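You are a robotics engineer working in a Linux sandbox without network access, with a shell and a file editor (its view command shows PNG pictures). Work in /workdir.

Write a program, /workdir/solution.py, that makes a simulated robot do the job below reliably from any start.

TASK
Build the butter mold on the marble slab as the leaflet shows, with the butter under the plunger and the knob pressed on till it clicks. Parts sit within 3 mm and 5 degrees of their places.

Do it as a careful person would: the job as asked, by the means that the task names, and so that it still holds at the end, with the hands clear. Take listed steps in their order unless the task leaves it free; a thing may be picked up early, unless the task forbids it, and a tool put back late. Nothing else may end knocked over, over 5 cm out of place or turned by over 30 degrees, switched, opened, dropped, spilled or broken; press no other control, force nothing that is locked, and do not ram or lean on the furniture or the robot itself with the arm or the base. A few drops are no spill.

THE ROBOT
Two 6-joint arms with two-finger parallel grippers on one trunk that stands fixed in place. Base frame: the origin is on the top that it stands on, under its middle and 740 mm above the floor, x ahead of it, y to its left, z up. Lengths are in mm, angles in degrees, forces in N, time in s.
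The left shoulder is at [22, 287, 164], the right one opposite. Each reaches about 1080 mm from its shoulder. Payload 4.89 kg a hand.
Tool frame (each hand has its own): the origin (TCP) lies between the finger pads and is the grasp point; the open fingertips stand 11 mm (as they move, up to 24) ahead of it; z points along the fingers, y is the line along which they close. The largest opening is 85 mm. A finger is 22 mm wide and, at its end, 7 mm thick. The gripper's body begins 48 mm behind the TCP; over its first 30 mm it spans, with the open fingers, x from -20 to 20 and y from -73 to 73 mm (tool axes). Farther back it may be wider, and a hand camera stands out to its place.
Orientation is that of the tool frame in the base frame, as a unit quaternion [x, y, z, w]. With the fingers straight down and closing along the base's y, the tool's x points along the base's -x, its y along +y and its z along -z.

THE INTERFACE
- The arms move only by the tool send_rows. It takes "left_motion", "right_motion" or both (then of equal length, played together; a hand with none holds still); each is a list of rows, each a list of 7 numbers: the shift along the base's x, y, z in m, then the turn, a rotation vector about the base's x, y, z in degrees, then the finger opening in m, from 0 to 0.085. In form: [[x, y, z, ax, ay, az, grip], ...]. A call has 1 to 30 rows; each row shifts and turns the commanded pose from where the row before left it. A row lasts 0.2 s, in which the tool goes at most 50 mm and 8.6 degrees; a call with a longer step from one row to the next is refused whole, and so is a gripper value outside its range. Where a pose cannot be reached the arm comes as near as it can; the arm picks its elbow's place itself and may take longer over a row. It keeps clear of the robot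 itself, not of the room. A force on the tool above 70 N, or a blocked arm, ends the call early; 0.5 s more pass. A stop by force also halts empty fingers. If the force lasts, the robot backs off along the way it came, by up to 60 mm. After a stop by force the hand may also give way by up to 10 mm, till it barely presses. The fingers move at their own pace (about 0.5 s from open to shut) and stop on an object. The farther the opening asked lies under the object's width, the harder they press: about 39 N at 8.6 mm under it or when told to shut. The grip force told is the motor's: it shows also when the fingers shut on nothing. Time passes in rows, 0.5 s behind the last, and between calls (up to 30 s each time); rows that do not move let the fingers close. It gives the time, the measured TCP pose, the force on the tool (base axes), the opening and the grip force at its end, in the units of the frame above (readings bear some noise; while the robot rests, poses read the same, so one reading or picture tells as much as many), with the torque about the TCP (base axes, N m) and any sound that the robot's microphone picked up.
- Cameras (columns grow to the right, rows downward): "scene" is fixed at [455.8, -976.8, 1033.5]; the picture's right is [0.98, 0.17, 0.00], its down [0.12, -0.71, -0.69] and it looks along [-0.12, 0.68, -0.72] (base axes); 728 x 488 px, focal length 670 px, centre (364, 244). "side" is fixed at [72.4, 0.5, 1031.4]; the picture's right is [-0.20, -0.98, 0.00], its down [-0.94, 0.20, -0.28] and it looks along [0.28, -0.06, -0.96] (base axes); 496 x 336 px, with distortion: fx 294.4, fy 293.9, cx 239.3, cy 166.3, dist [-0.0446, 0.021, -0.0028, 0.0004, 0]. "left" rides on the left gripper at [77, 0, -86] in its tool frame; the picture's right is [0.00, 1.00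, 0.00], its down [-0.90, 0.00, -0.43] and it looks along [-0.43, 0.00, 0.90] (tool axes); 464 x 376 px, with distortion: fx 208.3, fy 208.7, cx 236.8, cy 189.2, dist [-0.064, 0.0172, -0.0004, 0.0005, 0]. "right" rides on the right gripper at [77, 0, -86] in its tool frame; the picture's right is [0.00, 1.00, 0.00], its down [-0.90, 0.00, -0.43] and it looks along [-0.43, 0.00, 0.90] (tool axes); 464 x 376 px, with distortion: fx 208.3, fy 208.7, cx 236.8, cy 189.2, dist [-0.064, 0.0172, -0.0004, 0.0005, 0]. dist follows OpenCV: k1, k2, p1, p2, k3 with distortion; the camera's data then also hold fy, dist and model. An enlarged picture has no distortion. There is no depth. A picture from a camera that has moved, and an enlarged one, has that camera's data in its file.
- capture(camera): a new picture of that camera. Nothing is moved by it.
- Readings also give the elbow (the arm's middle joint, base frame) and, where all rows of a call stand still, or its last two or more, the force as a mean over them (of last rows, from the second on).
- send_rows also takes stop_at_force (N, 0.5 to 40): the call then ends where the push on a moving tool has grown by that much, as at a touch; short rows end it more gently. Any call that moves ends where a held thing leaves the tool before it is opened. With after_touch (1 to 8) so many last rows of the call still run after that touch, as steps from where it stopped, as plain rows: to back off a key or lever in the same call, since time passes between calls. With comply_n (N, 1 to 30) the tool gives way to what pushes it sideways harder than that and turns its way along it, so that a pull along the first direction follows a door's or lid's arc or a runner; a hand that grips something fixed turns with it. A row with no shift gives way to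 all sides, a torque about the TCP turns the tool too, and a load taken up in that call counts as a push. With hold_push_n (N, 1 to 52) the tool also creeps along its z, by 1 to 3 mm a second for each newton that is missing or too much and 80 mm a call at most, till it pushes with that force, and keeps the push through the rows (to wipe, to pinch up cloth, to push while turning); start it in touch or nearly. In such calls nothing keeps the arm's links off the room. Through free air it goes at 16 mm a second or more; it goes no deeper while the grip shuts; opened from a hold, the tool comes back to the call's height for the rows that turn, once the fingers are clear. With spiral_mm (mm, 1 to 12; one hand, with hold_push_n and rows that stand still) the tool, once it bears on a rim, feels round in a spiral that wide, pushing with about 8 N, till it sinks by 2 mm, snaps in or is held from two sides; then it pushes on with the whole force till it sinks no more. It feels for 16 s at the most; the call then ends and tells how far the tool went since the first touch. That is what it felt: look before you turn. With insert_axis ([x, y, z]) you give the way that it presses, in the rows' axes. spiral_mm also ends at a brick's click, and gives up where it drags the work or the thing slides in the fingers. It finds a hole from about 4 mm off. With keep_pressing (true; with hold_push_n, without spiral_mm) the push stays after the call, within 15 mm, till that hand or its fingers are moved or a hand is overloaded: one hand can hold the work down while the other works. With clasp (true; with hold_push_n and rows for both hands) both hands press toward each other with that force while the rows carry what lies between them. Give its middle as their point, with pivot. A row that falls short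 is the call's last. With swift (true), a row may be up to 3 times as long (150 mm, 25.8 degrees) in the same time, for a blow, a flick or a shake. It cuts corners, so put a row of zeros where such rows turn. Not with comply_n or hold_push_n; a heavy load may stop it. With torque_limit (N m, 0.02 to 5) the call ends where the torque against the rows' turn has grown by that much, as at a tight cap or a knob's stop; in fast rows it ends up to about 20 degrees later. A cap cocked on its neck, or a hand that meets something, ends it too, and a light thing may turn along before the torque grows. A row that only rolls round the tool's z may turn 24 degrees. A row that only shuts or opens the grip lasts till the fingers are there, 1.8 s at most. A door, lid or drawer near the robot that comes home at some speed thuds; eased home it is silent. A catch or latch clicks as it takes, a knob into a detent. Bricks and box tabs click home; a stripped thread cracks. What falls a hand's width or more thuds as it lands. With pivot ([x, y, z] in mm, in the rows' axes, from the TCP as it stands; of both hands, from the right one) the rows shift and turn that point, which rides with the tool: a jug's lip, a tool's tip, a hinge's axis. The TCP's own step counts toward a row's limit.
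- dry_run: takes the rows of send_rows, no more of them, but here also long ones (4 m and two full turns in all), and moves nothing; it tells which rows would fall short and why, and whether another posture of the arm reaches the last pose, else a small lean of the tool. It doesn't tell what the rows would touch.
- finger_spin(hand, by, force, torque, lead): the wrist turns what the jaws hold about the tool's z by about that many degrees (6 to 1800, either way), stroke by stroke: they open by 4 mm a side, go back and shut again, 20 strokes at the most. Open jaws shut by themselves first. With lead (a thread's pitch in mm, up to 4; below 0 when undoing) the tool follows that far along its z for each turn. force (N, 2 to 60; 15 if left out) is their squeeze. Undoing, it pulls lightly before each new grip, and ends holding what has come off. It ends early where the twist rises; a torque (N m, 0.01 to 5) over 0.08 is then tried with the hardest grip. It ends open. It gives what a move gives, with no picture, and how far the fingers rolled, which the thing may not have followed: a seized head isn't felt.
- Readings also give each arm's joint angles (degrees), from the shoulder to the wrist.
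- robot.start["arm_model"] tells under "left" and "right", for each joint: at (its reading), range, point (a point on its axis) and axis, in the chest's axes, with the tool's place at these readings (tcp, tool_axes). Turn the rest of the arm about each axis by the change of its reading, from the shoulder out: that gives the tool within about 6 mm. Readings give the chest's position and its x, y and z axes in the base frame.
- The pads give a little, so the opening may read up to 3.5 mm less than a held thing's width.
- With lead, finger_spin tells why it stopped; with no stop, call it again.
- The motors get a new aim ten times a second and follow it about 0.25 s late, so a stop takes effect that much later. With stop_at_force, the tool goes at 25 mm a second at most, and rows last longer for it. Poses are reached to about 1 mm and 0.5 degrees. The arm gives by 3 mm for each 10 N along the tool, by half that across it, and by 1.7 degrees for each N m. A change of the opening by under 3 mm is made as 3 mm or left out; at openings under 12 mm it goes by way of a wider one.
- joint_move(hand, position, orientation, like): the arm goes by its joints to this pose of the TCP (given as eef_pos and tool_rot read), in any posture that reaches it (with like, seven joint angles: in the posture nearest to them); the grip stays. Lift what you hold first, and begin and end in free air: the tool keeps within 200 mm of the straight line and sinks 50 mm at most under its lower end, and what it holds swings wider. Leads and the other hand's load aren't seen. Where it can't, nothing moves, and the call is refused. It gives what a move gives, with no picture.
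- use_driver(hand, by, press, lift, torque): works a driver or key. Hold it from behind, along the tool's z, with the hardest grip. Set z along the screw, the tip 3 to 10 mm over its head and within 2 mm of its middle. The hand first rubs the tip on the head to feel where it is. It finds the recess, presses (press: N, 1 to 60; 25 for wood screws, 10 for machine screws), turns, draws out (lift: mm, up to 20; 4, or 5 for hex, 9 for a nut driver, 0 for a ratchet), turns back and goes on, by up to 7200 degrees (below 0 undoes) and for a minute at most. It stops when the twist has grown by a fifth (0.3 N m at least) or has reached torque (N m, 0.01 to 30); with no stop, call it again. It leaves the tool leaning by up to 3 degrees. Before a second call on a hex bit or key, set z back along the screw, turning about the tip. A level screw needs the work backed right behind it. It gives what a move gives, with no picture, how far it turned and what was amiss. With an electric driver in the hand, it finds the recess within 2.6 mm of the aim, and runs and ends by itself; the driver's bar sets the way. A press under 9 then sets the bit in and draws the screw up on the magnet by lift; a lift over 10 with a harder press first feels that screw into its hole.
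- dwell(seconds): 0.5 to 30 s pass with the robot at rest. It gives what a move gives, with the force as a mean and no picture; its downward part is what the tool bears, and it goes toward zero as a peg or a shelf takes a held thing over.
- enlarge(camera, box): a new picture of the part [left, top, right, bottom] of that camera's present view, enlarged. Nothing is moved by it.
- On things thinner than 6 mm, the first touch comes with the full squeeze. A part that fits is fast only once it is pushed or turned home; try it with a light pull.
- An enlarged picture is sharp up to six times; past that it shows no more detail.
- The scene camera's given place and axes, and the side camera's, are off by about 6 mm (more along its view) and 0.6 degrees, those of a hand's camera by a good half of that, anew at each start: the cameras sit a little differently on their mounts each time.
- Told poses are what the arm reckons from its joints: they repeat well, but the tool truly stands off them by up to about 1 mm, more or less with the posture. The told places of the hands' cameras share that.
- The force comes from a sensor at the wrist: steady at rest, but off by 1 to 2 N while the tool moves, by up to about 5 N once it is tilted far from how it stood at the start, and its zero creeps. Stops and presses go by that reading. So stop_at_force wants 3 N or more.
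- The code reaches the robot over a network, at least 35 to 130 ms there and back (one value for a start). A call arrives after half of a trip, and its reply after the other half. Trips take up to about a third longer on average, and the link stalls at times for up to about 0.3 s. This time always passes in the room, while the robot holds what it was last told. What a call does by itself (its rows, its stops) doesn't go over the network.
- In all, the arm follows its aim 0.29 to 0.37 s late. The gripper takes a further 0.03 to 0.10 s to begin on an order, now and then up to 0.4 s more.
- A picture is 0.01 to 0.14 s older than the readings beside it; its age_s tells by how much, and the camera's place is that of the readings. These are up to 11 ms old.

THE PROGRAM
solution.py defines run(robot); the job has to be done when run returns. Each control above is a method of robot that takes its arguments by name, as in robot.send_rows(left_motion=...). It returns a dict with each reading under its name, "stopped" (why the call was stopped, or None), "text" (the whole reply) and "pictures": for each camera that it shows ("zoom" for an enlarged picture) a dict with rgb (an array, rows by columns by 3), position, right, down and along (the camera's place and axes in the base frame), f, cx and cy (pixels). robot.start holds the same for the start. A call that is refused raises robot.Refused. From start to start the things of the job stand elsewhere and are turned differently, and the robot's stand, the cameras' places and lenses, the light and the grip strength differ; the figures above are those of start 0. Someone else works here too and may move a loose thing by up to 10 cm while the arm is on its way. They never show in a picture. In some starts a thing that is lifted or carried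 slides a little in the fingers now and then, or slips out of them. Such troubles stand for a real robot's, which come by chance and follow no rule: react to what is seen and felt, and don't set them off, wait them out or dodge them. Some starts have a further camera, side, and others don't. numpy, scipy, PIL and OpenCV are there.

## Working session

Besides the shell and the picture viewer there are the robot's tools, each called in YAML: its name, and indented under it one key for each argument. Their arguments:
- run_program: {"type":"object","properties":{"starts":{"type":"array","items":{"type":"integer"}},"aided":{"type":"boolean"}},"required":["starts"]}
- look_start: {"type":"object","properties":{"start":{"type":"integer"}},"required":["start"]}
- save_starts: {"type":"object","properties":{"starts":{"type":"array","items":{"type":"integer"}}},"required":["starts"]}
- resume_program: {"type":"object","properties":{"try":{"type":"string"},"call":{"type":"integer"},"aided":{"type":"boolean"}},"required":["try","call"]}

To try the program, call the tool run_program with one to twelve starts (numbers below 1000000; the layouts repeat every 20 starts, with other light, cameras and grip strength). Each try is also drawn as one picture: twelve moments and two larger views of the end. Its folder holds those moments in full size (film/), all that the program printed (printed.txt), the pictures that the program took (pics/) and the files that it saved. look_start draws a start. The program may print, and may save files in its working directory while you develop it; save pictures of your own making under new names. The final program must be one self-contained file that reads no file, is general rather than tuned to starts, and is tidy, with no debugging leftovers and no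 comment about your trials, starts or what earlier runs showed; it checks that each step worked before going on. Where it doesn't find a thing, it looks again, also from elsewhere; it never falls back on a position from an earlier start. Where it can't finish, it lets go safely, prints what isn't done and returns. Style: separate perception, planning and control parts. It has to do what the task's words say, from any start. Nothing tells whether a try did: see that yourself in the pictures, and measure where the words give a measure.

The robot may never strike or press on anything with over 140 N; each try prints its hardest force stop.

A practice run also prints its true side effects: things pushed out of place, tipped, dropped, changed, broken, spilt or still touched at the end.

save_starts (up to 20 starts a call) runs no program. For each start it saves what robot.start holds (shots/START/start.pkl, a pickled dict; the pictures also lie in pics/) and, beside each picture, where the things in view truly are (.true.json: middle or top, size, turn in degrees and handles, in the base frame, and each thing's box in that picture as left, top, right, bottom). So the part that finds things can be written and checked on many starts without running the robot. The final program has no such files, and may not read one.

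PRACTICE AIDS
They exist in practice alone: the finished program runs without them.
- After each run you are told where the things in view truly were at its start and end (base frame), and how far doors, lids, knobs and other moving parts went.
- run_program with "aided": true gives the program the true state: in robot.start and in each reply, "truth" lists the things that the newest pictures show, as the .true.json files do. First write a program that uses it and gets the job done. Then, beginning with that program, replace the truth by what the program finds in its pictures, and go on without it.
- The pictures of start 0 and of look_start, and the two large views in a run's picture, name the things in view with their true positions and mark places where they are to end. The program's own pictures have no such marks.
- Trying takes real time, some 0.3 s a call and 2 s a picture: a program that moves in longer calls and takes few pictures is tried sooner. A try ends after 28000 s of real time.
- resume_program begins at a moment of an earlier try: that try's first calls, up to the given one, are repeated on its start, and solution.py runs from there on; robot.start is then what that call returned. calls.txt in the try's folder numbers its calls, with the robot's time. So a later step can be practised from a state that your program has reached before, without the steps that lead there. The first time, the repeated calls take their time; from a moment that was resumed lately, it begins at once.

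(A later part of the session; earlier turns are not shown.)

run_program:
  starts: [50,51,52,53,54,55,56,57,58,59]

```text
start 50: the program ran to its end; ended at 752 s after 343 calls; force stops 0; side effects: none; picture: runs/025_start50/film.png
truly, at the start (base frame, mm): marble slab middle [246.0, 17.0, 14.0], turned -97.0 degrees; long mold board middle [322.0, 265.0, 38.0], turned -84.0 degrees; short mold board middle [269.0, 259.0, 42.0], turned -84.0 degrees; long mold board middle [215.0, 252.0, 38.0], turned -84.0 degrees; short mold board middle [161.0, 246.0, 42.0], turned -84.0 degrees; cold butter block middle [283.0, -189.0, 23.0], turned -128.0 degrees; butter plunger middle [359.0, -357.0, 42.0], turned 172.0 degrees; mold yoke middle [96.0, -281.0, 15.0], turned 180.0 degrees; plunger knob middle [143.0, -128.0, 18.0], turned 125.0 degrees; butter mold leaflet middle [505.0, 9.0, 133.0], turned -91.0 degrees; green rack board middle [242.0, 255.0, 10.0], turned -84.0 degrees; ball of twine middle [526.0, 560.0, 35.0], turned -160.0 degrees
truly, at the end (base frame, mm): marble slab middle [246.0, 17.0, 14.0], turned -97.0 degrees; long mold board middle [214.0, 21.0, 50.0], turned -97.0 degrees; short mold board middle [252.0, 67.0, 62.0], turned -7.0 degrees; long mold board middle [278.0, 13.0, 50.0], turned 83.0 degrees; short mold board middle [239.0, -33.0, 62.0], turned -7.0 degrees; cold butter block middle [245.0, 16.0, 43.0], turned -97.0 degrees; butter plunger middle [247.0, 17.0, 92.0], turned -97.0 degrees; mold yoke middle [246.0, 17.0, 86.0], turned -97.0 degrees; plunger knob middle [247.0, 17.0, 133.0], turned 130.0 degrees; green parts board middle [261.0, -264.0, 9.0], turned -94.0 degrees; green rack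 board middle [244.0, 256.0, 10.0], turned -84.0 degrees; butter mold leaflet middle [505.0, 9.0, 133.0], turned -91.0 degrees
[131   250] Trying again: the short board does not lie where it was seen.
[343   752] END built 8

start 51: the program ran to its end; ended at 800 s after 353 calls; force stops 0; side effects: mold butter broken; picture: runs/025_start51/film.png
truly, at the start (base frame, mm): marble slab middle [342.0, 41.0, 14.0], turned -87.0 degrees; long mold board middle [441.0, 314.0, 38.0], turned -87.0 degrees; short mold board middle [387.0, 312.0, 42.0], turned -87.0 degrees; long mold board middle [333.0, 309.0, 38.0], turned -87.0 degrees; short mold board middle [279.0, 306.0, 42.0], turned -87.0 degrees; cold butter block middle [430.0, -231.0, 23.0], turned -171.0 degrees; butter plunger middle [421.0, -370.0, 40.0], turned -126.0 degrees; mold yoke middle [171.0, -230.0, 6.0], turned -48.0 degrees; plunger knob middle [339.0, -118.0, 18.0], turned -71.0 degrees; butter mold leaflet middle [603.0, -27.0, 133.0], turned -91.0 degrees; green rack board middle [360.0, 310.0, 10.0], turned -87.0 degrees; green parts board middle [346.0, -245.0, 9.0], turned -90.0 degrees; ball of twine middle [626.0, 560.0, 35.0], turned -160.0 degrees
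truly, at the end (base frame, mm): marble slab middle [341.0, 41.0, 14.0], turned -87.0 degrees; long mold board middle [310.0, 39.0, 50.0], turned 93.0 degrees; short mold board middle [339.0, 91.0, 62.0], turned -177.0 degrees; long mold board middle [373.0, 42.0, 50.0], turned 93.0 degrees; short mold board middle [344.0, -10.0, 62.0], turned -177.0 degrees; cold butter block middle [341.0, 41.0, 41.0], turned -87.0 degrees; butter plunger middle [342.0, 42.0, 88.0], turned -87.0 degrees; mold yoke middle [342.0, 41.0, 86.0], turned -87.0 degrees; plunger knob middle [342.0, 42.0, 130.0], turned -57.0 degrees; green parts board middle [346.0, -245.0, 9.0], turned -90.0 degrees; green rack board middle [358.0, 310.0, 10.0], turned -87.0 degrees
[111   232] Trying again: the long board has slid in the fingers.
[181   400] Trying again: the short board has slid in the fingers.
[353   800] END built 8

start 52: the program ran to its end; ended at 798 s after 357 calls; force stops 0; side effects: none; picture: runs/025_start52/film.png
truly, at the start (base frame, mm): marble slab middle [264.0, 76.0, 14.0], turned -85.0 degrees; long mold board middle [389.0, 303.0, 38.0], turned -91.0 degrees; short mold board middle [335.0, 304.0, 42.0], turned -91.0 degrees; long mold board middle [281.0, 305.0, 38.0], turned -91.0 degrees; short mold board middle [227.0, 307.0, 42.0], turned -91.0 degrees; cold butter block middle [370.0, -120.0, 23.0], turned -86.0 degrees; butter plunger middle [386.0, -273.0, 42.0], turned 152.0 degrees; mold yoke middle [202.0, -262.0, 14.0], turned -159.0 degrees; plunger knob middle [247.0, -99.0, 26.0], turned 55.0 degrees; butter mold leaflet middle [546.0, 85.0, 133.0], turned -89.0 degrees; green rack board middle [308.0, 305.0, 10.0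], turned -91.0 degrees; green parts board middle [304.0, -179.0, 9.0], turned -86.0 degrees; ball of twine middle [576.0, 610.0, 35.0], turned -160.0 degrees
truly, at the end (base frame, mm): marble slab middle [264.0, 76.0, 14.0], turned -85.0 degrees; long mold board middle [232.0, 73.0, 50.0], turned 95.0 degrees; short mold board middle [260.0, 126.0, 62.0], turned -175.0 degrees; long mold board middle [296.0, 79.0, 50.0], turned 95.0 degrees; short mold board middle [268.0, 26.0, 62.0], turned 5.0 degrees; cold butter block middle [264.0, 77.0, 43.0], turned -86.0 degrees; butter plunger middle [265.0, 75.0, 92.0], turned -85.0 degrees; mold yoke middle [264.0, 76.0, 86.0], turned 95.0 degrees; plunger knob middle [265.0, 75.0, 133.0], turned -80.0 degrees; green rack board middle [308.0, 305.0, 10.0], turned -91.0 degrees; green parts board middle [304.0, -179.0, 9.0], turned -86.0 degrees; butter mold leaflet middle [546.0, 85.0, 133.0], turned -89.0 degrees
[159   329] gone ['butter'] # 38
[277   592] Trying again: the right hand was stopped on its way.
[277   592] Trying again: the yoke slipped out of the fingers.
[281   599] gone ['knob'] # 60
[357   798] END built 8

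start 53: the program ran to its end; ended at 668 s after 316 calls; force stops 0; side effects: none; picture: runs/025_start53/film.png
truly, at the start (base frame, mm): marble slab middle [257.0, 45.0, 14.0], turned -77.0 degrees; long mold board middle [359.0, 347.0, 38.0], turned -85.0 degrees; short mold board middle [305.0, 343.0, 42.0], turned -85.0 degrees; long mold board middle [251.0, 338.0, 38.0], turned -85.0 degrees; short mold board middle [197.0, 334.0, 42.0], turned -85.0 degrees; cold butter block middle [401.0, -247.0, 23.0], turned 157.0 degrees; butter plunger middle [297.0, -320.0, 40.0], turned -76.0 degrees; mold yoke middle [136.0, -188.0, 11.0], turned 146.0 degrees; plunger knob middle [304.0, -189.0, 26.0], turned 29.0 degrees; butter mold leaflet middle [540.0, 35.0, 133.0], turned -93.0 degrees; ball of twine middle [576.0, 610.0, 35.0], turned -160.0 degrees; green parts board middle [296.0, -195.0, 9.0], turned -90.0 degrees; green rack board middle [278.0, 341.0, 10.0], turned -85.0 degrees; notebook middle [531.0, -450.0, 7.0], turned -86.0 degrees
truly, at the end (base frame, mm): marble slab middle [257.0, 45.0, 14.0], turned -77.0 degrees; long mold board middle [226.0, 38.0, 50.0], turned 103.0 degrees; short mold board middle [246.0, 93.0, 62.0], turned -168.0 degrees; long mold board middle [288.0, 52.0, 50.0], turned -77.0 degrees; short mold board middle [268.0, -4.0, 62.0], turned -168.0 degrees; cold butter block middle [256.0, 45.0, 43.0], turned -79.0 degrees; butter plunger middle [257.0, 45.0, 91.0], turned -77.0 degrees; mold yoke middle [257.0, 45.0, 86.0], turned 103.0 degrees; plunger knob middle [257.0, 45.0, 132.0], turned 74.0 degrees; green rack board middle [277.0, 340.0, 10.0], turned -85.0 degrees; green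 parts board middle [296.0, -195.0, 9.0], turned -90.0 degrees
[278   590] gone ['knob'] # 56
[316   668] END built 8

start 54: the program ran to its end; ended at 791 s after 365 calls; force stops 0; side effects: none; picture: runs/025_start54/film.png
truly, at the start (base frame, mm): marble slab middle [265.0, 81.0, 14.0], turned -92.0 degrees; long mold board middle [371.0, 334.0, 38.0], turned -96.0 degrees; short mold board middle [317.0, 340.0, 42.0], turned -96.0 degrees; long mold board middle [263.0, 345.0, 38.0], turned -96.0 degrees; short mold board middle [209.0, 351.0, 42.0], turned -96.0 degrees; cold butter block middle [358.0, -147.0, 23.0], turned -86.0 degrees; butter plunger middle [371.0, -259.0, 42.0], turned -127.0 degrees; mold yoke middle [152.0, -200.0, 11.0], turned -110.0 degrees; plunger knob middle [248.0, -81.0, 18.0], turned -30.0 degrees; butter mold leaflet middle [541.0, 21.0, 133.0], turned -92.0 degrees; green rack board middle [290.0, 342.0, 10.0], turned -96.0 degrees; ball of twine middle [576.0, 610.0, 35.0], turned -160.0 degrees; green parts board middle [292.0, -206.0, 9.0], turned -86.0 degrees
truly, at the end (base frame, mm): marble slab middle [265.0, 81.0, 14.0], turned -92.0 degrees; long mold board middle [233.0, 83.0, 50.0], turned 88.0 degrees; short mold board middle [267.0, 132.0, 62.0], turned 178.0 degrees; long mold board middle [297.0, 80.0, 50.0], turned 88.0 degrees; short mold board middle [263.0, 31.0, 62.0], turned -2.0 degrees; cold butter block middle [264.0, 81.0, 43.0], turned -90.0 degrees; butter plunger middle [266.0, 83.0, 92.0], turned -92.0 degrees; mold yoke middle [266.0, 82.0, 86.0], turned -92.0 degrees; plunger knob middle [266.0, 83.0, 133.0], turned -17.0 degrees; green rack board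 middle [289.0, 343.0, 10.0], turned -96.0 degrees; green parts board middle [292.0, -206.0, 9.0], turned -86.0 degrees; butter mold leaflet middle [541.0, 21.0, 133.0], turned -92.0 degrees
[286   612] Trying again: the fingers did not close on the yoke.
[289   616] gone ['yoke'] # 56
[365   791] END built 8

start 55: the program ran to its end; ended at 802 s after 372 calls; force stops 0; side effects: none; picture: runs/025_start55/film.png
truly, at the start (base frame, mm): marble slab middle [266.0, -35.0, 14.0], turned -101.0 degrees; long mold board middle [373.0, 220.0, 38.0], turned -87.0 degrees; short mold board middle [319.0, 217.0, 42.0], turned -87.0 degrees; long mold board middle [265.0, 214.0, 38.0], turned -87.0 degrees; short mold board middle [211.0, 211.0, 42.0], turned -87.0 degrees; cold butter block middle [366.0, -211.0, 23.0], turned 116.0 degrees; butter plunger middle [325.0, -372.0, 42.0], turned 179.0 degrees; mold yoke middle [189.0, -295.0, 22.0], turned 107.0 degrees; plunger knob middle [405.0, -329.0, 26.0], turned 12.0 degrees; butter mold leaflet middle [535.0, -27.0, 133.0], turned -88.0 degrees; green parts board middle [296.0, -295.0, 9.0], turned -90.0 degrees; notebook middle [531.0, -550.0, 7.0], turned -86.0 degrees; green rack board middle [292.0, 216.0, 10.0], turned -87.0 degrees
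truly, at the end (base frame, mm): marble slab middle [266.0, -35.0, 14.0], turned -101.0 degrees; long mold board middle [234.0, -29.0, 50.0], turned -101.0 degrees; short mold board middle [275.0, 14.0, 62.0], turned -11.0 degrees; long mold board middle [298.0, -41.0, 50.0], turned 79.0 degrees; short mold board middle [257.0, -84.0, 62.0], turned -11.0 degrees; cold butter block middle [265.0, -34.0, 42.0], turned -101.0 degrees; butter plunger middle [267.0, -35.0, 90.0], turned -101.0 degrees; mold yoke middle [267.0, -35.0, 86.0], turned 79.0 degrees; plunger knob middle [267.0, -35.0, 132.0], turned 64.0 degrees; green parts board middle [296.0, -295.0, 9.0], turned -90.0 degrees; green rack board middle [293.0, 216.0, 10.0], turned -87.0 degrees; butter mold leaflet middle [535.0, -27.0, 133.0], turned -88.0 degrees
[163   316] Trying again: the left hand was stopped on its way.
[163   316] Trying again: the short board slipped out of the fingers.
[372   802] END built 8

start 56: the program ran to its end; ended at 682 s after 268 calls; force stops 0; side effects: mold side0 is still touched; picture: runs/025_start56/film.png
truly, at the start (base frame, mm): marble slab middle [259.0, 39.0, 14.0], turned -97.0 degrees; long mold board middle [368.0, 365.0, 38.0], turned -78.0 degrees; short mold board middle [315.0, 353.0, 42.0], turned -78.0 degrees; long mold board middle [263.0, 342.0, 38.0], turned -78.0 degrees; short mold board middle [210.0, 330.0, 42.0], turned -78.0 degrees; cold butter block middle [380.0, -129.0, 23.0], turned 86.0 degrees; butter plunger middle [367.0, -314.0, 42.0], turned -77.0 degrees; mold yoke middle [171.0, -243.0, 19.0], turned 167.0 degrees; plunger knob middle [270.0, -169.0, 26.0], turned -136.0 degrees; butter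 mold leaflet middle [541.0, 64.0, 133.0], turned -89.0 degrees; ball of twine middle [576.0, 610.0, 35.0], turned -160.0 degrees; green rack board middle [289.0, 347.0, 10.0], turned -78.0 degrees; green parts board middle [287.0, -220.0, 9.0], turned -83.0 degrees; notebook middle [531.0, -450.0, 7.0], turned -86.0 degrees
truly, at the end (base frame, mm): marble slab middle [254.0, 41.0, 14.0], turned -98.0 degrees; long mold board middle [226.0, 37.0, 117.0], turned 84.0 degrees; short mold board middle [316.0, 353.0, 42.0], turned -78.0 degrees; long mold board middle [263.0, 342.0, 38.0], turned -78.0 degrees; short mold board middle [210.0, 330.0, 42.0], turned -78.0 degrees; cold butter block middle [380.0, -129.0, 23.0], turned 86.0 degrees; butter plunger middle [367.0, -314.0, 42.0], turned -77.0 degrees; mold yoke middle [171.0, -243.0, 19.0], turned 167.0 degrees; plunger knob middle [270.0, -169.0, 26.0], turned -136.0 degrees; green parts board middle [287.0, -220.0, 9.0], turned -83.0 degrees; butter mold leaflet middle [541.0, 64.0, 133.0], turned -89.0 degrees; green rack board middle [290.0, 348.0, 10.0], turned -78.0 degrees
[ 87   174] Trying again: the long board does not go down into its place.
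[105   227] Trying again: the long board does not go down into its place.
[129   278] Trying again: the long board does not go down into its place.
[150   327] Trying again: the long board does not go down into its place.
[156   350] Trying again: the part had to be laid down again.
[172   384] Trying again: the long board has moved.
[206   478] Trying again: the long board does not go down into its place.
[214   503] Trying again: the long board has slid in the fingers.
[221   528] Trying again: the long board has slid in the fingers.
[240   601] Trying again: the long board does not go down into its place.
[246   622] Trying again: the part had to be laid down again.
[267   675] Trying again: the long board has slid in the fingers.
[267   675] Stopped: the same step went wrong too often.
[268   682] END built 0

start 57: the program ran to its end; ended at 777 s after 341 calls; force stops 0; side effects: none; picture: runs/025_start57/film.png
truly, at the start (base frame, mm): marble slab middle [264.0, 74.0, 14.0], turned -103.0 degrees; long mold board middle [383.0, 309.0, 38.0], turned -97.0 degrees; short mold board middle [329.0, 316.0, 42.0], turned -97.0 degrees; long mold board middle [276.0, 322.0, 38.0], turned -97.0 degrees; short mold board middle [222.0, 328.0, 42.0], turned -97.0 degrees; cold butter block middle [379.0, -183.0, 23.0], turned -12.0 degrees; butter plunger middle [336.0, -283.0, 42.0], turned 157.0 degrees; mold yoke middle [192.0, -278.0, 12.0], turned -82.0 degrees; plunger knob middle [248.0, -51.0, 18.0], turned 138.0 degrees; ball of twine middle [576.0, 610.0, 35.0], turned -160.0 degrees; green rack board middle [302.0, 319.0, 10.0], turned -97.0 degrees; butter mold leaflet middle [556.0, 108.0, 133.0], turned -89.0 degrees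; green parts board middle [306.0, -215.0, 9.0], turned -84.0 degrees; notebook middle [531.0, -450.0, 7.0], turned -86.0 degrees
truly, at the end (base frame, mm): marble slab middle [264.0, 74.0, 14.0], turned -103.0 degrees; long mold board middle [234.0, 81.0, 50.0], turned 77.0 degrees; short mold board middle [276.0, 122.0, 62.0], turned 166.0 degrees; long mold board middle [296.0, 66.0, 50.0], turned 77.0 degrees; short mold board middle [254.0, 24.0, 62.0], turned -13.0 degrees; cold butter block middle [264.0, 73.0, 42.0], turned 74.0 degrees; butter plunger middle [266.0, 73.0, 90.0], turned -103.0 degrees; mold yoke middle [265.0, 73.0, 86.0], turned 77.0 degrees; plunger knob middle [266.0, 73.0, 132.0], turned 13.0 degrees; green rack board middle [303.0, 319.0, 10.0], turned -97.0 degrees; green parts board middle [306.0, -215.0, 9.0], turned -84.0 degrees; butter mold leaflet middle [556.0, 108.0, 133.0], turned -89.0 degrees
[310   708] Trying again: the knob has slid in the fingers.
[315   722] Trying again: the knob has slid in the fingers.
[341   777] END built 8

start 58: the program ran to its end; ended at 742 s after 376 calls; force stops 0; side effects: none; picture: runs/025_start58/film.png
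truly, at the start (base frame, mm): marble slab middle [339.0, 102.0, 14.0], turned -89.0 degrees; long mold board middle [440.0, 371.0, 38.0], turned -96.0 degrees; short mold board middle [386.0, 377.0, 42.0], turned -96.0 degrees; long mold board middle [332.0, 383.0, 38.0], turned -96.0 degrees; short mold board middle [279.0, 389.0, 42.0], turned -96.0 degrees; cold butter block middle [386.0, -92.0, 23.0], turned 35.0 degrees; butter plunger middle [443.0, -248.0, 42.0], turned 118.0 degrees; mold yoke middle [255.0, -260.0, 14.0], turned -64.0 degrees; plunger knob middle [260.0, -53.0, 26.0], turned -51.0 degrees; butter mold leaflet middle [602.0, 79.0, 133.0], turned -89.0 degrees; green rack board middle [359.0, 380.0, 10.0], turned -96.0 degrees; ball of twine middle [626.0, 660.0, 35.0], turned -160.0 degrees; green parts board middle [341.0, -155.0, 9.0], turned -94.0 degrees; notebook middle [581.0, -400.0, 7.0], turned -86.0 degrees
truly, at the end (base frame, mm): marble slab middle [339.0, 102.0, 14.0], turned -89.0 degrees; long mold board middle [371.0, 102.0, 50.0], turned -90.0 degrees; short mold board middle [339.0, 152.0, 62.0], turned 180.0 degrees; long mold board middle [307.0, 102.0, 50.0], turned 90.0 degrees; short mold board middle [339.0, 52.0, 62.0], turned 0.0 degrees; cold butter block middle [339.0, 103.0, 43.0], turned 88.0 degrees; butter plunger middle [340.0, 103.0, 91.0], turned 90.0 degrees; mold yoke middle [340.0, 102.0, 86.0], turned 90.0 degrees; plunger knob middle [340.0, 103.0, 133.0], turned -45.0 degrees; green rack board middle [360.0, 380.0, 10.0], turned -97.0 degrees; green parts board middle [341.0, -155.0, 9.0], turned -94.0 degrees
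truly, parts that move: trash can lid turns from 0 (shut) to 94 (open) degrees: -0 at the start, -0 to -0 on the way, -0 at the end
[103   151] Trying again: the long board does not lie where it was seen.
[113   168] Trying again: the long board does not lie where it was seen.
[123   185] Trying again: the long board does not lie where it was seen.
[276   520] Trying again: the plunger does not lie where it was seen.
[376   742] END built 8

start 59: the program ran to its end; ended at 738 s after 353 calls; force stops 0; side effects: none; picture: runs/025_start59/film.png
truly, at the start (base frame, mm): marble slab middle [265.0, 77.0, 14.0], turned -101.0 degrees; long mold board middle [377.0, 352.0, 38.0], turned -82.0 degrees; short mold board middle [324.0, 345.0, 42.0], turned -82.0 degrees; long mold board middle [270.0, 337.0, 38.0], turned -82.0 degrees; short mold board middle [217.0, 330.0, 42.0], turned -82.0 degrees; cold butter block middle [382.0, -133.0, 23.0], turned 85.0 degrees; butter plunger middle [384.0, -287.0, 42.0], turned 24.0 degrees; mold yoke middle [165.0, -240.0, 12.0], turned -109.0 degrees; plunger knob middle [182.0, -76.0, 18.0], turned 87.0 degrees; ball of twine middle [576.0, 610.0, 35.0], turned -160.0 degrees; butter mold leaflet middle [543.0, 30.0, 133.0], turned -91.0 degrees; green rack board middle [297.0, 341.0, 10.0], turned -82.0 degrees; green parts board middle [292.0, -217.0, 9.0], turned -98.0 degrees
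truly, at the end (base frame, mm): marble slab middle [265.0, 77.0, 14.0], turned -101.0 degrees; long mold board middle [234.0, 84.0, 50.0], turned 79.0 degrees; short mold board middle [275.0, 126.0, 62.0], turned 168.0 degrees; long mold board middle [296.0, 70.0, 50.0], turned 79.0 degrees; short mold board middle [256.0, 28.0, 62.0], turned 168.0 degrees; cold butter block middle [264.0, 77.0, 43.0], turned 77.0 degrees; butter plunger middle [266.0, 78.0, 92.0], turned 78.0 degrees; mold yoke middle [266.0, 77.0, 86.0], turned -102.0 degrees; plunger knob middle [266.0, 78.0, 133.0], turned 91.0 degrees; green rack board middle [301.0, 342.0, 10.0], turned -82.0 degrees; green parts board middle [292.0, -217.0, 9.0], turned -98.0 degrees
[  3     4] Trying again: the left hand was stopped on its way.
[  6     7] Trying again: the left hand was stopped on its way.
[  9    11] Trying again: the left hand was stopped on its way.
[ 12    15] Trying again: the left hand was stopped on its way.
[ 15    18] Trying again: the left hand was stopped on its way.
[ 18    22] Trying again: the left hand was stopped on its way.
[ 21    26] Trying again: the left hand was stopped on its way.
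[ 24    29] Trying again: the left hand was stopped on its way.
[ 27    34] Trying again: the left hand was stopped on its way.
[155   286] gone ['short board'] # 32
[353   738] END built 8
```

```bash
cd /workdir; ls; wc -l src/*.py; ls runs | tail -15; cat runs/025_start51/log.txt | tail -80
```

```text
__pycache__
build.sh
dev
mont.py
pics
res.sh
runs
shots
solution.py
src
src_v1
src_v2
start0
summ.py
    94 src/00_head.py
   438 src/10_models.py
   400 src/20_perception.py
   595 src/30_planning.py
   113 src/40_control.py
   510 src/50_job.py
  2150 total
020_start41
021_start41
022_start45
023_start45
024_start41
025_start50
025_start51
025_start52
025_start53
025_start54
025_start55
025_start56
025_start57
025_start58
025_start59
[193   431]   feel left stop left [-0.47 -0.62 -1.35] F [ 0.1 -0.4  1.4] 
[194   432]   fingers left 29.9 gap 30.1 N 0.0
[197   435]   measure short board 0.74 off [ 0.08  0.3  -0.4   0.57  0.3   0.14] # 40 1.7s 
[197   435] STATE 4 built
[206   460]   fit butter 0.98 [ 429.2 -231.8   24.4] [ 8.8  0.2 -0. ] # 41 0.5s locate
[206   460] plan_pick ('right', 'butter', array([ 429., -232.,   48.]), 'lean', 0, 'open', 68, '', 'handovers', 0, 'seat lean', 0) 0.2s
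[207   463]   fingers right 68 gap 67.8 N 0.0
[209   469]   fit butter 0.96 [ 429.5 -232.6   24.1] [8.7 0.8 0.2] # 42 0.1s confirm_unmoved
[210   472]   feel right free left [-0.2  -0.06 -0.41] F [-0.6 -0.2  0.8] 
[211   474]   fingers right 42.5 gap 45.1 N 7.8
[216   490]   measure butter 0.83 off [  0.22  -1.25 106.51   0.77  -0.03   0.42] # 43 0.9s 
[217   494]   feel right free left [ 0.44 -0.49  0.07] F [-0.6 -0.2 -0.3] 
[219   494]   measure butter 0.86 off [ 0.34  0.79 55.85  0.67  0.05  0.15] # 44 1.0s 
[220   496]   feel right free left [ 0.67 -0.47  0.33] F [-1.  -0.7 -0.3] 
[221   499]   feel right free left [-0.16 -0.57 -0.66] F [-0.5 -0.5 -0.3] 
[222   501]   fingers right 68 gap 67.8 N 0.1
[225   503]   measure butter 0.82 off [ 1.32  2.21  0.   -0.    0.   -0.63] # 45 0.9s 
[230   519]   level butter [ 0.31  2.01  0.   -0.    0.   -0.42] 
[232   525]   fingers left 20 gap 20.5 N 0.0
[234   532]   feel left free left [ 0.7  -0.25  0.32] F [-0.4 -1.   0.2] 
[235   534]   feel left stop left [ 0.8  -0.35 -6.68] F [-0.7  0.4  2.5] 
[237   537]   feel left free left [ 1.22 -0.4  -0.4 ] F [-1.4  0.3  3.4] 
[239   539] DRAG butter [339.7   40.95  43.  ] 1 [ 2.02 -0.2  -0.  ]
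[243   549]   level butter [ 0.36  1.46  0.   -0.    0.   -0.52] 
[245   555]   fingers left 20 gap 19.8 N 0.1
[247   561]   feel left free left [-0.16 -0.67  0.22] F [ 0.6 -0.7  0.2] 
[248   563]   feel left stop left [ 0.24 -0.67 -6.78] F [0.7 0.2 0.1] 
[250   566]   feel left free left [ 0.48 -0.68 -0.4 ] F [-1.2 -0.2  3. ] 
[252   569] DRAG butter [340.44  41.23  43.  ] 1 [ 1.48 -0.28 -0.  ]
[256   580]   level butter [ 0.06 -0.02  0.   -0.   -0.   -0.5 ] 
[256   580] STATE 5 built
[263   593]   fit plunger 0.93 [ 419.3 -370.6   40. ] [53.9 -6.1  4.6] # 49 0.8s locate
[263   593] plan_pick ('right', 'plunger', array([ 419., -373.,   59.]), 'lean', 7, 'open', 36, '', 'handovers', 0, 'seat lean', 0) 0.2s
[264   596]   fingers right 36 gap 35.8 N 0.1
[266   600]   fit plunger 0.90 [ 419.9 -371.5   40.3] [53.9 -6.4  4.5] # 50 0.1s confirm_unmoved
[267   603]   feel right free left [-0.16  0.42  0.93] F [-1.  -0.3  0.6] 
[268   605]   fingers right 6 gap 16.0 N 24.5
[274   622]   measure plunger 0.90 off [-1.26 -0.81 66.45 -0.53  0.2  -3.59] # 51 1.2s 
[276   628]   feel right free left [-0.09  0.28  0.35] F [-0.8 -0.1 -0.3] 
[278   628]   measure plunger 0.92 off [ 0.18  0.25 26.    0.36 -0.27  0.06] # 52 1.2s 
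[279   630]   feel right free left [ 0.03 -0.16 -0.  ] F [-0.8  0.   0. ] 
[280   635]   feel right stop left [-0.37 -0.12 -1.8 ] F [-0.7  0.3  1.6] 
[281   636]   fingers right 36 gap 35.5 N 0.1
[284   638]   measure plunger 0.92 off [ 0.14 -0.51  0.17  0.01  0.12 -0.15] # 53 1.0s 
[284   638] STATE 6 built
[293   655]   fit yoke 0.94 [ 170.4 -230.5    7. ] [131.6  -0.1   0.9] # 54 0.6s locate
[293   655] plan_pick ('right', 'yoke', array([ 165., -224.,   29.]), 'lean', 19, 'open', 56, '', 'handovers', 0, 'seat lean', 20) 0.5s
[294   658]   fingers right 56 gap 56.3 N 0.0
[296   662]   fit yoke 0.94 [ 170.5 -230.1    6.9] [131.6   0.4  -0.2] # 55 0.1s confirm_unmoved
[297   668]   feel right free left [ 0.58  0.48 -0.68] F [-1.   1.1  0.7] 
[298   669]   fingers right 26 gap 35.8 N 24.9
[303   686]   measure yoke 0.90 off [ 0.81 -0.27 76.35 -0.62 -0.58  0.2 ] # 56 1.0s 
[304   689]   feel right free left [ 0.82 -0.37 -0.52] F [-1.2  0.7 -0.6] 
[306   689]   measure yoke 0.87 off [ 0.22  0.97 49.41 -0.24  0.16  0.33] # 57 1.0s 
[307   691]   feel right free left [-0.03 -0.18 -0.39] F [-1.1  1.  -0.3] 
[309   700]   feel right stop left [-0.12 -0.54 -2.39] F [-1.1  1.6  1.1] 
[310   701]   fingers right 56 gap 56.3 N 0.1
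[313   703]   measure yoke 0.87 off [ 0.66 -0.07  0.42  0.36  0.11  0.32] # 58 1.2s 
[313   703] STATE 7 built
[322   726]   fit knob 0.92 [ 337.9 -119.3   18.4] [-77.9   2.1  -2.2] # 59 0.6s locate
[322   726] plan_pick ('right', 'knob', array([ 339., -120.,   37.]), 'lean', 3, 'open', 58, '', 'handovers', 0, 'seat lean', 0) 0.4s
[323   729]   fingers right 58 gap 58.2 N 0.1
[325   732]   fit knob 0.93 [ 338.6 -119.8   18.6] [-80.1   1.4   2.5] # 60 0.1s confirm_unmoved
[326   737]   feel right free left [ 0.66 -0.58 -0.65] F [-1.1 -0.3  0. ] 
[327   739]   fingers right 28 gap 37.8 N 27.1
[332   754]   measure knob 0.80 off [-0.51  0.29 40.74  0.92 -1.31  0.  ] # 61 0.9s 
[333   758]   feel right free left [ 0.47 -0.7  -0.04] F [-0.7  0.8 -0.1] 
[335   758]   measure knob 0.82 off [-0.69  0.41 13.96  1.02  0.7   0.  ] # 62 1.0s 
[336   760]   feel right free left [ 0.25 -0.13  0.35] F [-1.3 -0.1  0. ] 
[337   763]   feel right stop left [-0.3  -0.41 -2.95] F [-1.2  0.   2.2] 
[338   764]   fingers right 58 gap 58.2 N 0.1
[341   767]   measure knob 0.93 off [-0.43 -0.12  1.2  -0.17  0.04 -0.  ] # 63 1.0s 
[341   767] STATE 8 built
[345   779]   fingers right 0 gap 0.0 N 18.6
[347   784]   feel right free left [ 0.49 -0.39  0.29] F [-0.8  0.2  0.6] 
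[348   787]   feel right stop left [ 0.29 -0.49 -5.81] F [-0.8  0.3  0.1] 
[349   790]   push right 14 {} [341.8  41.8 172.3] F [-1.  -0.4 13.4] 
[350   790]       >> send_rows None ['heard: snap']
[350   793]   push right 22 {} [342.3  42.  170.5] F [-2.1 -2.5 23.8] 
[353   800] END built 8
```

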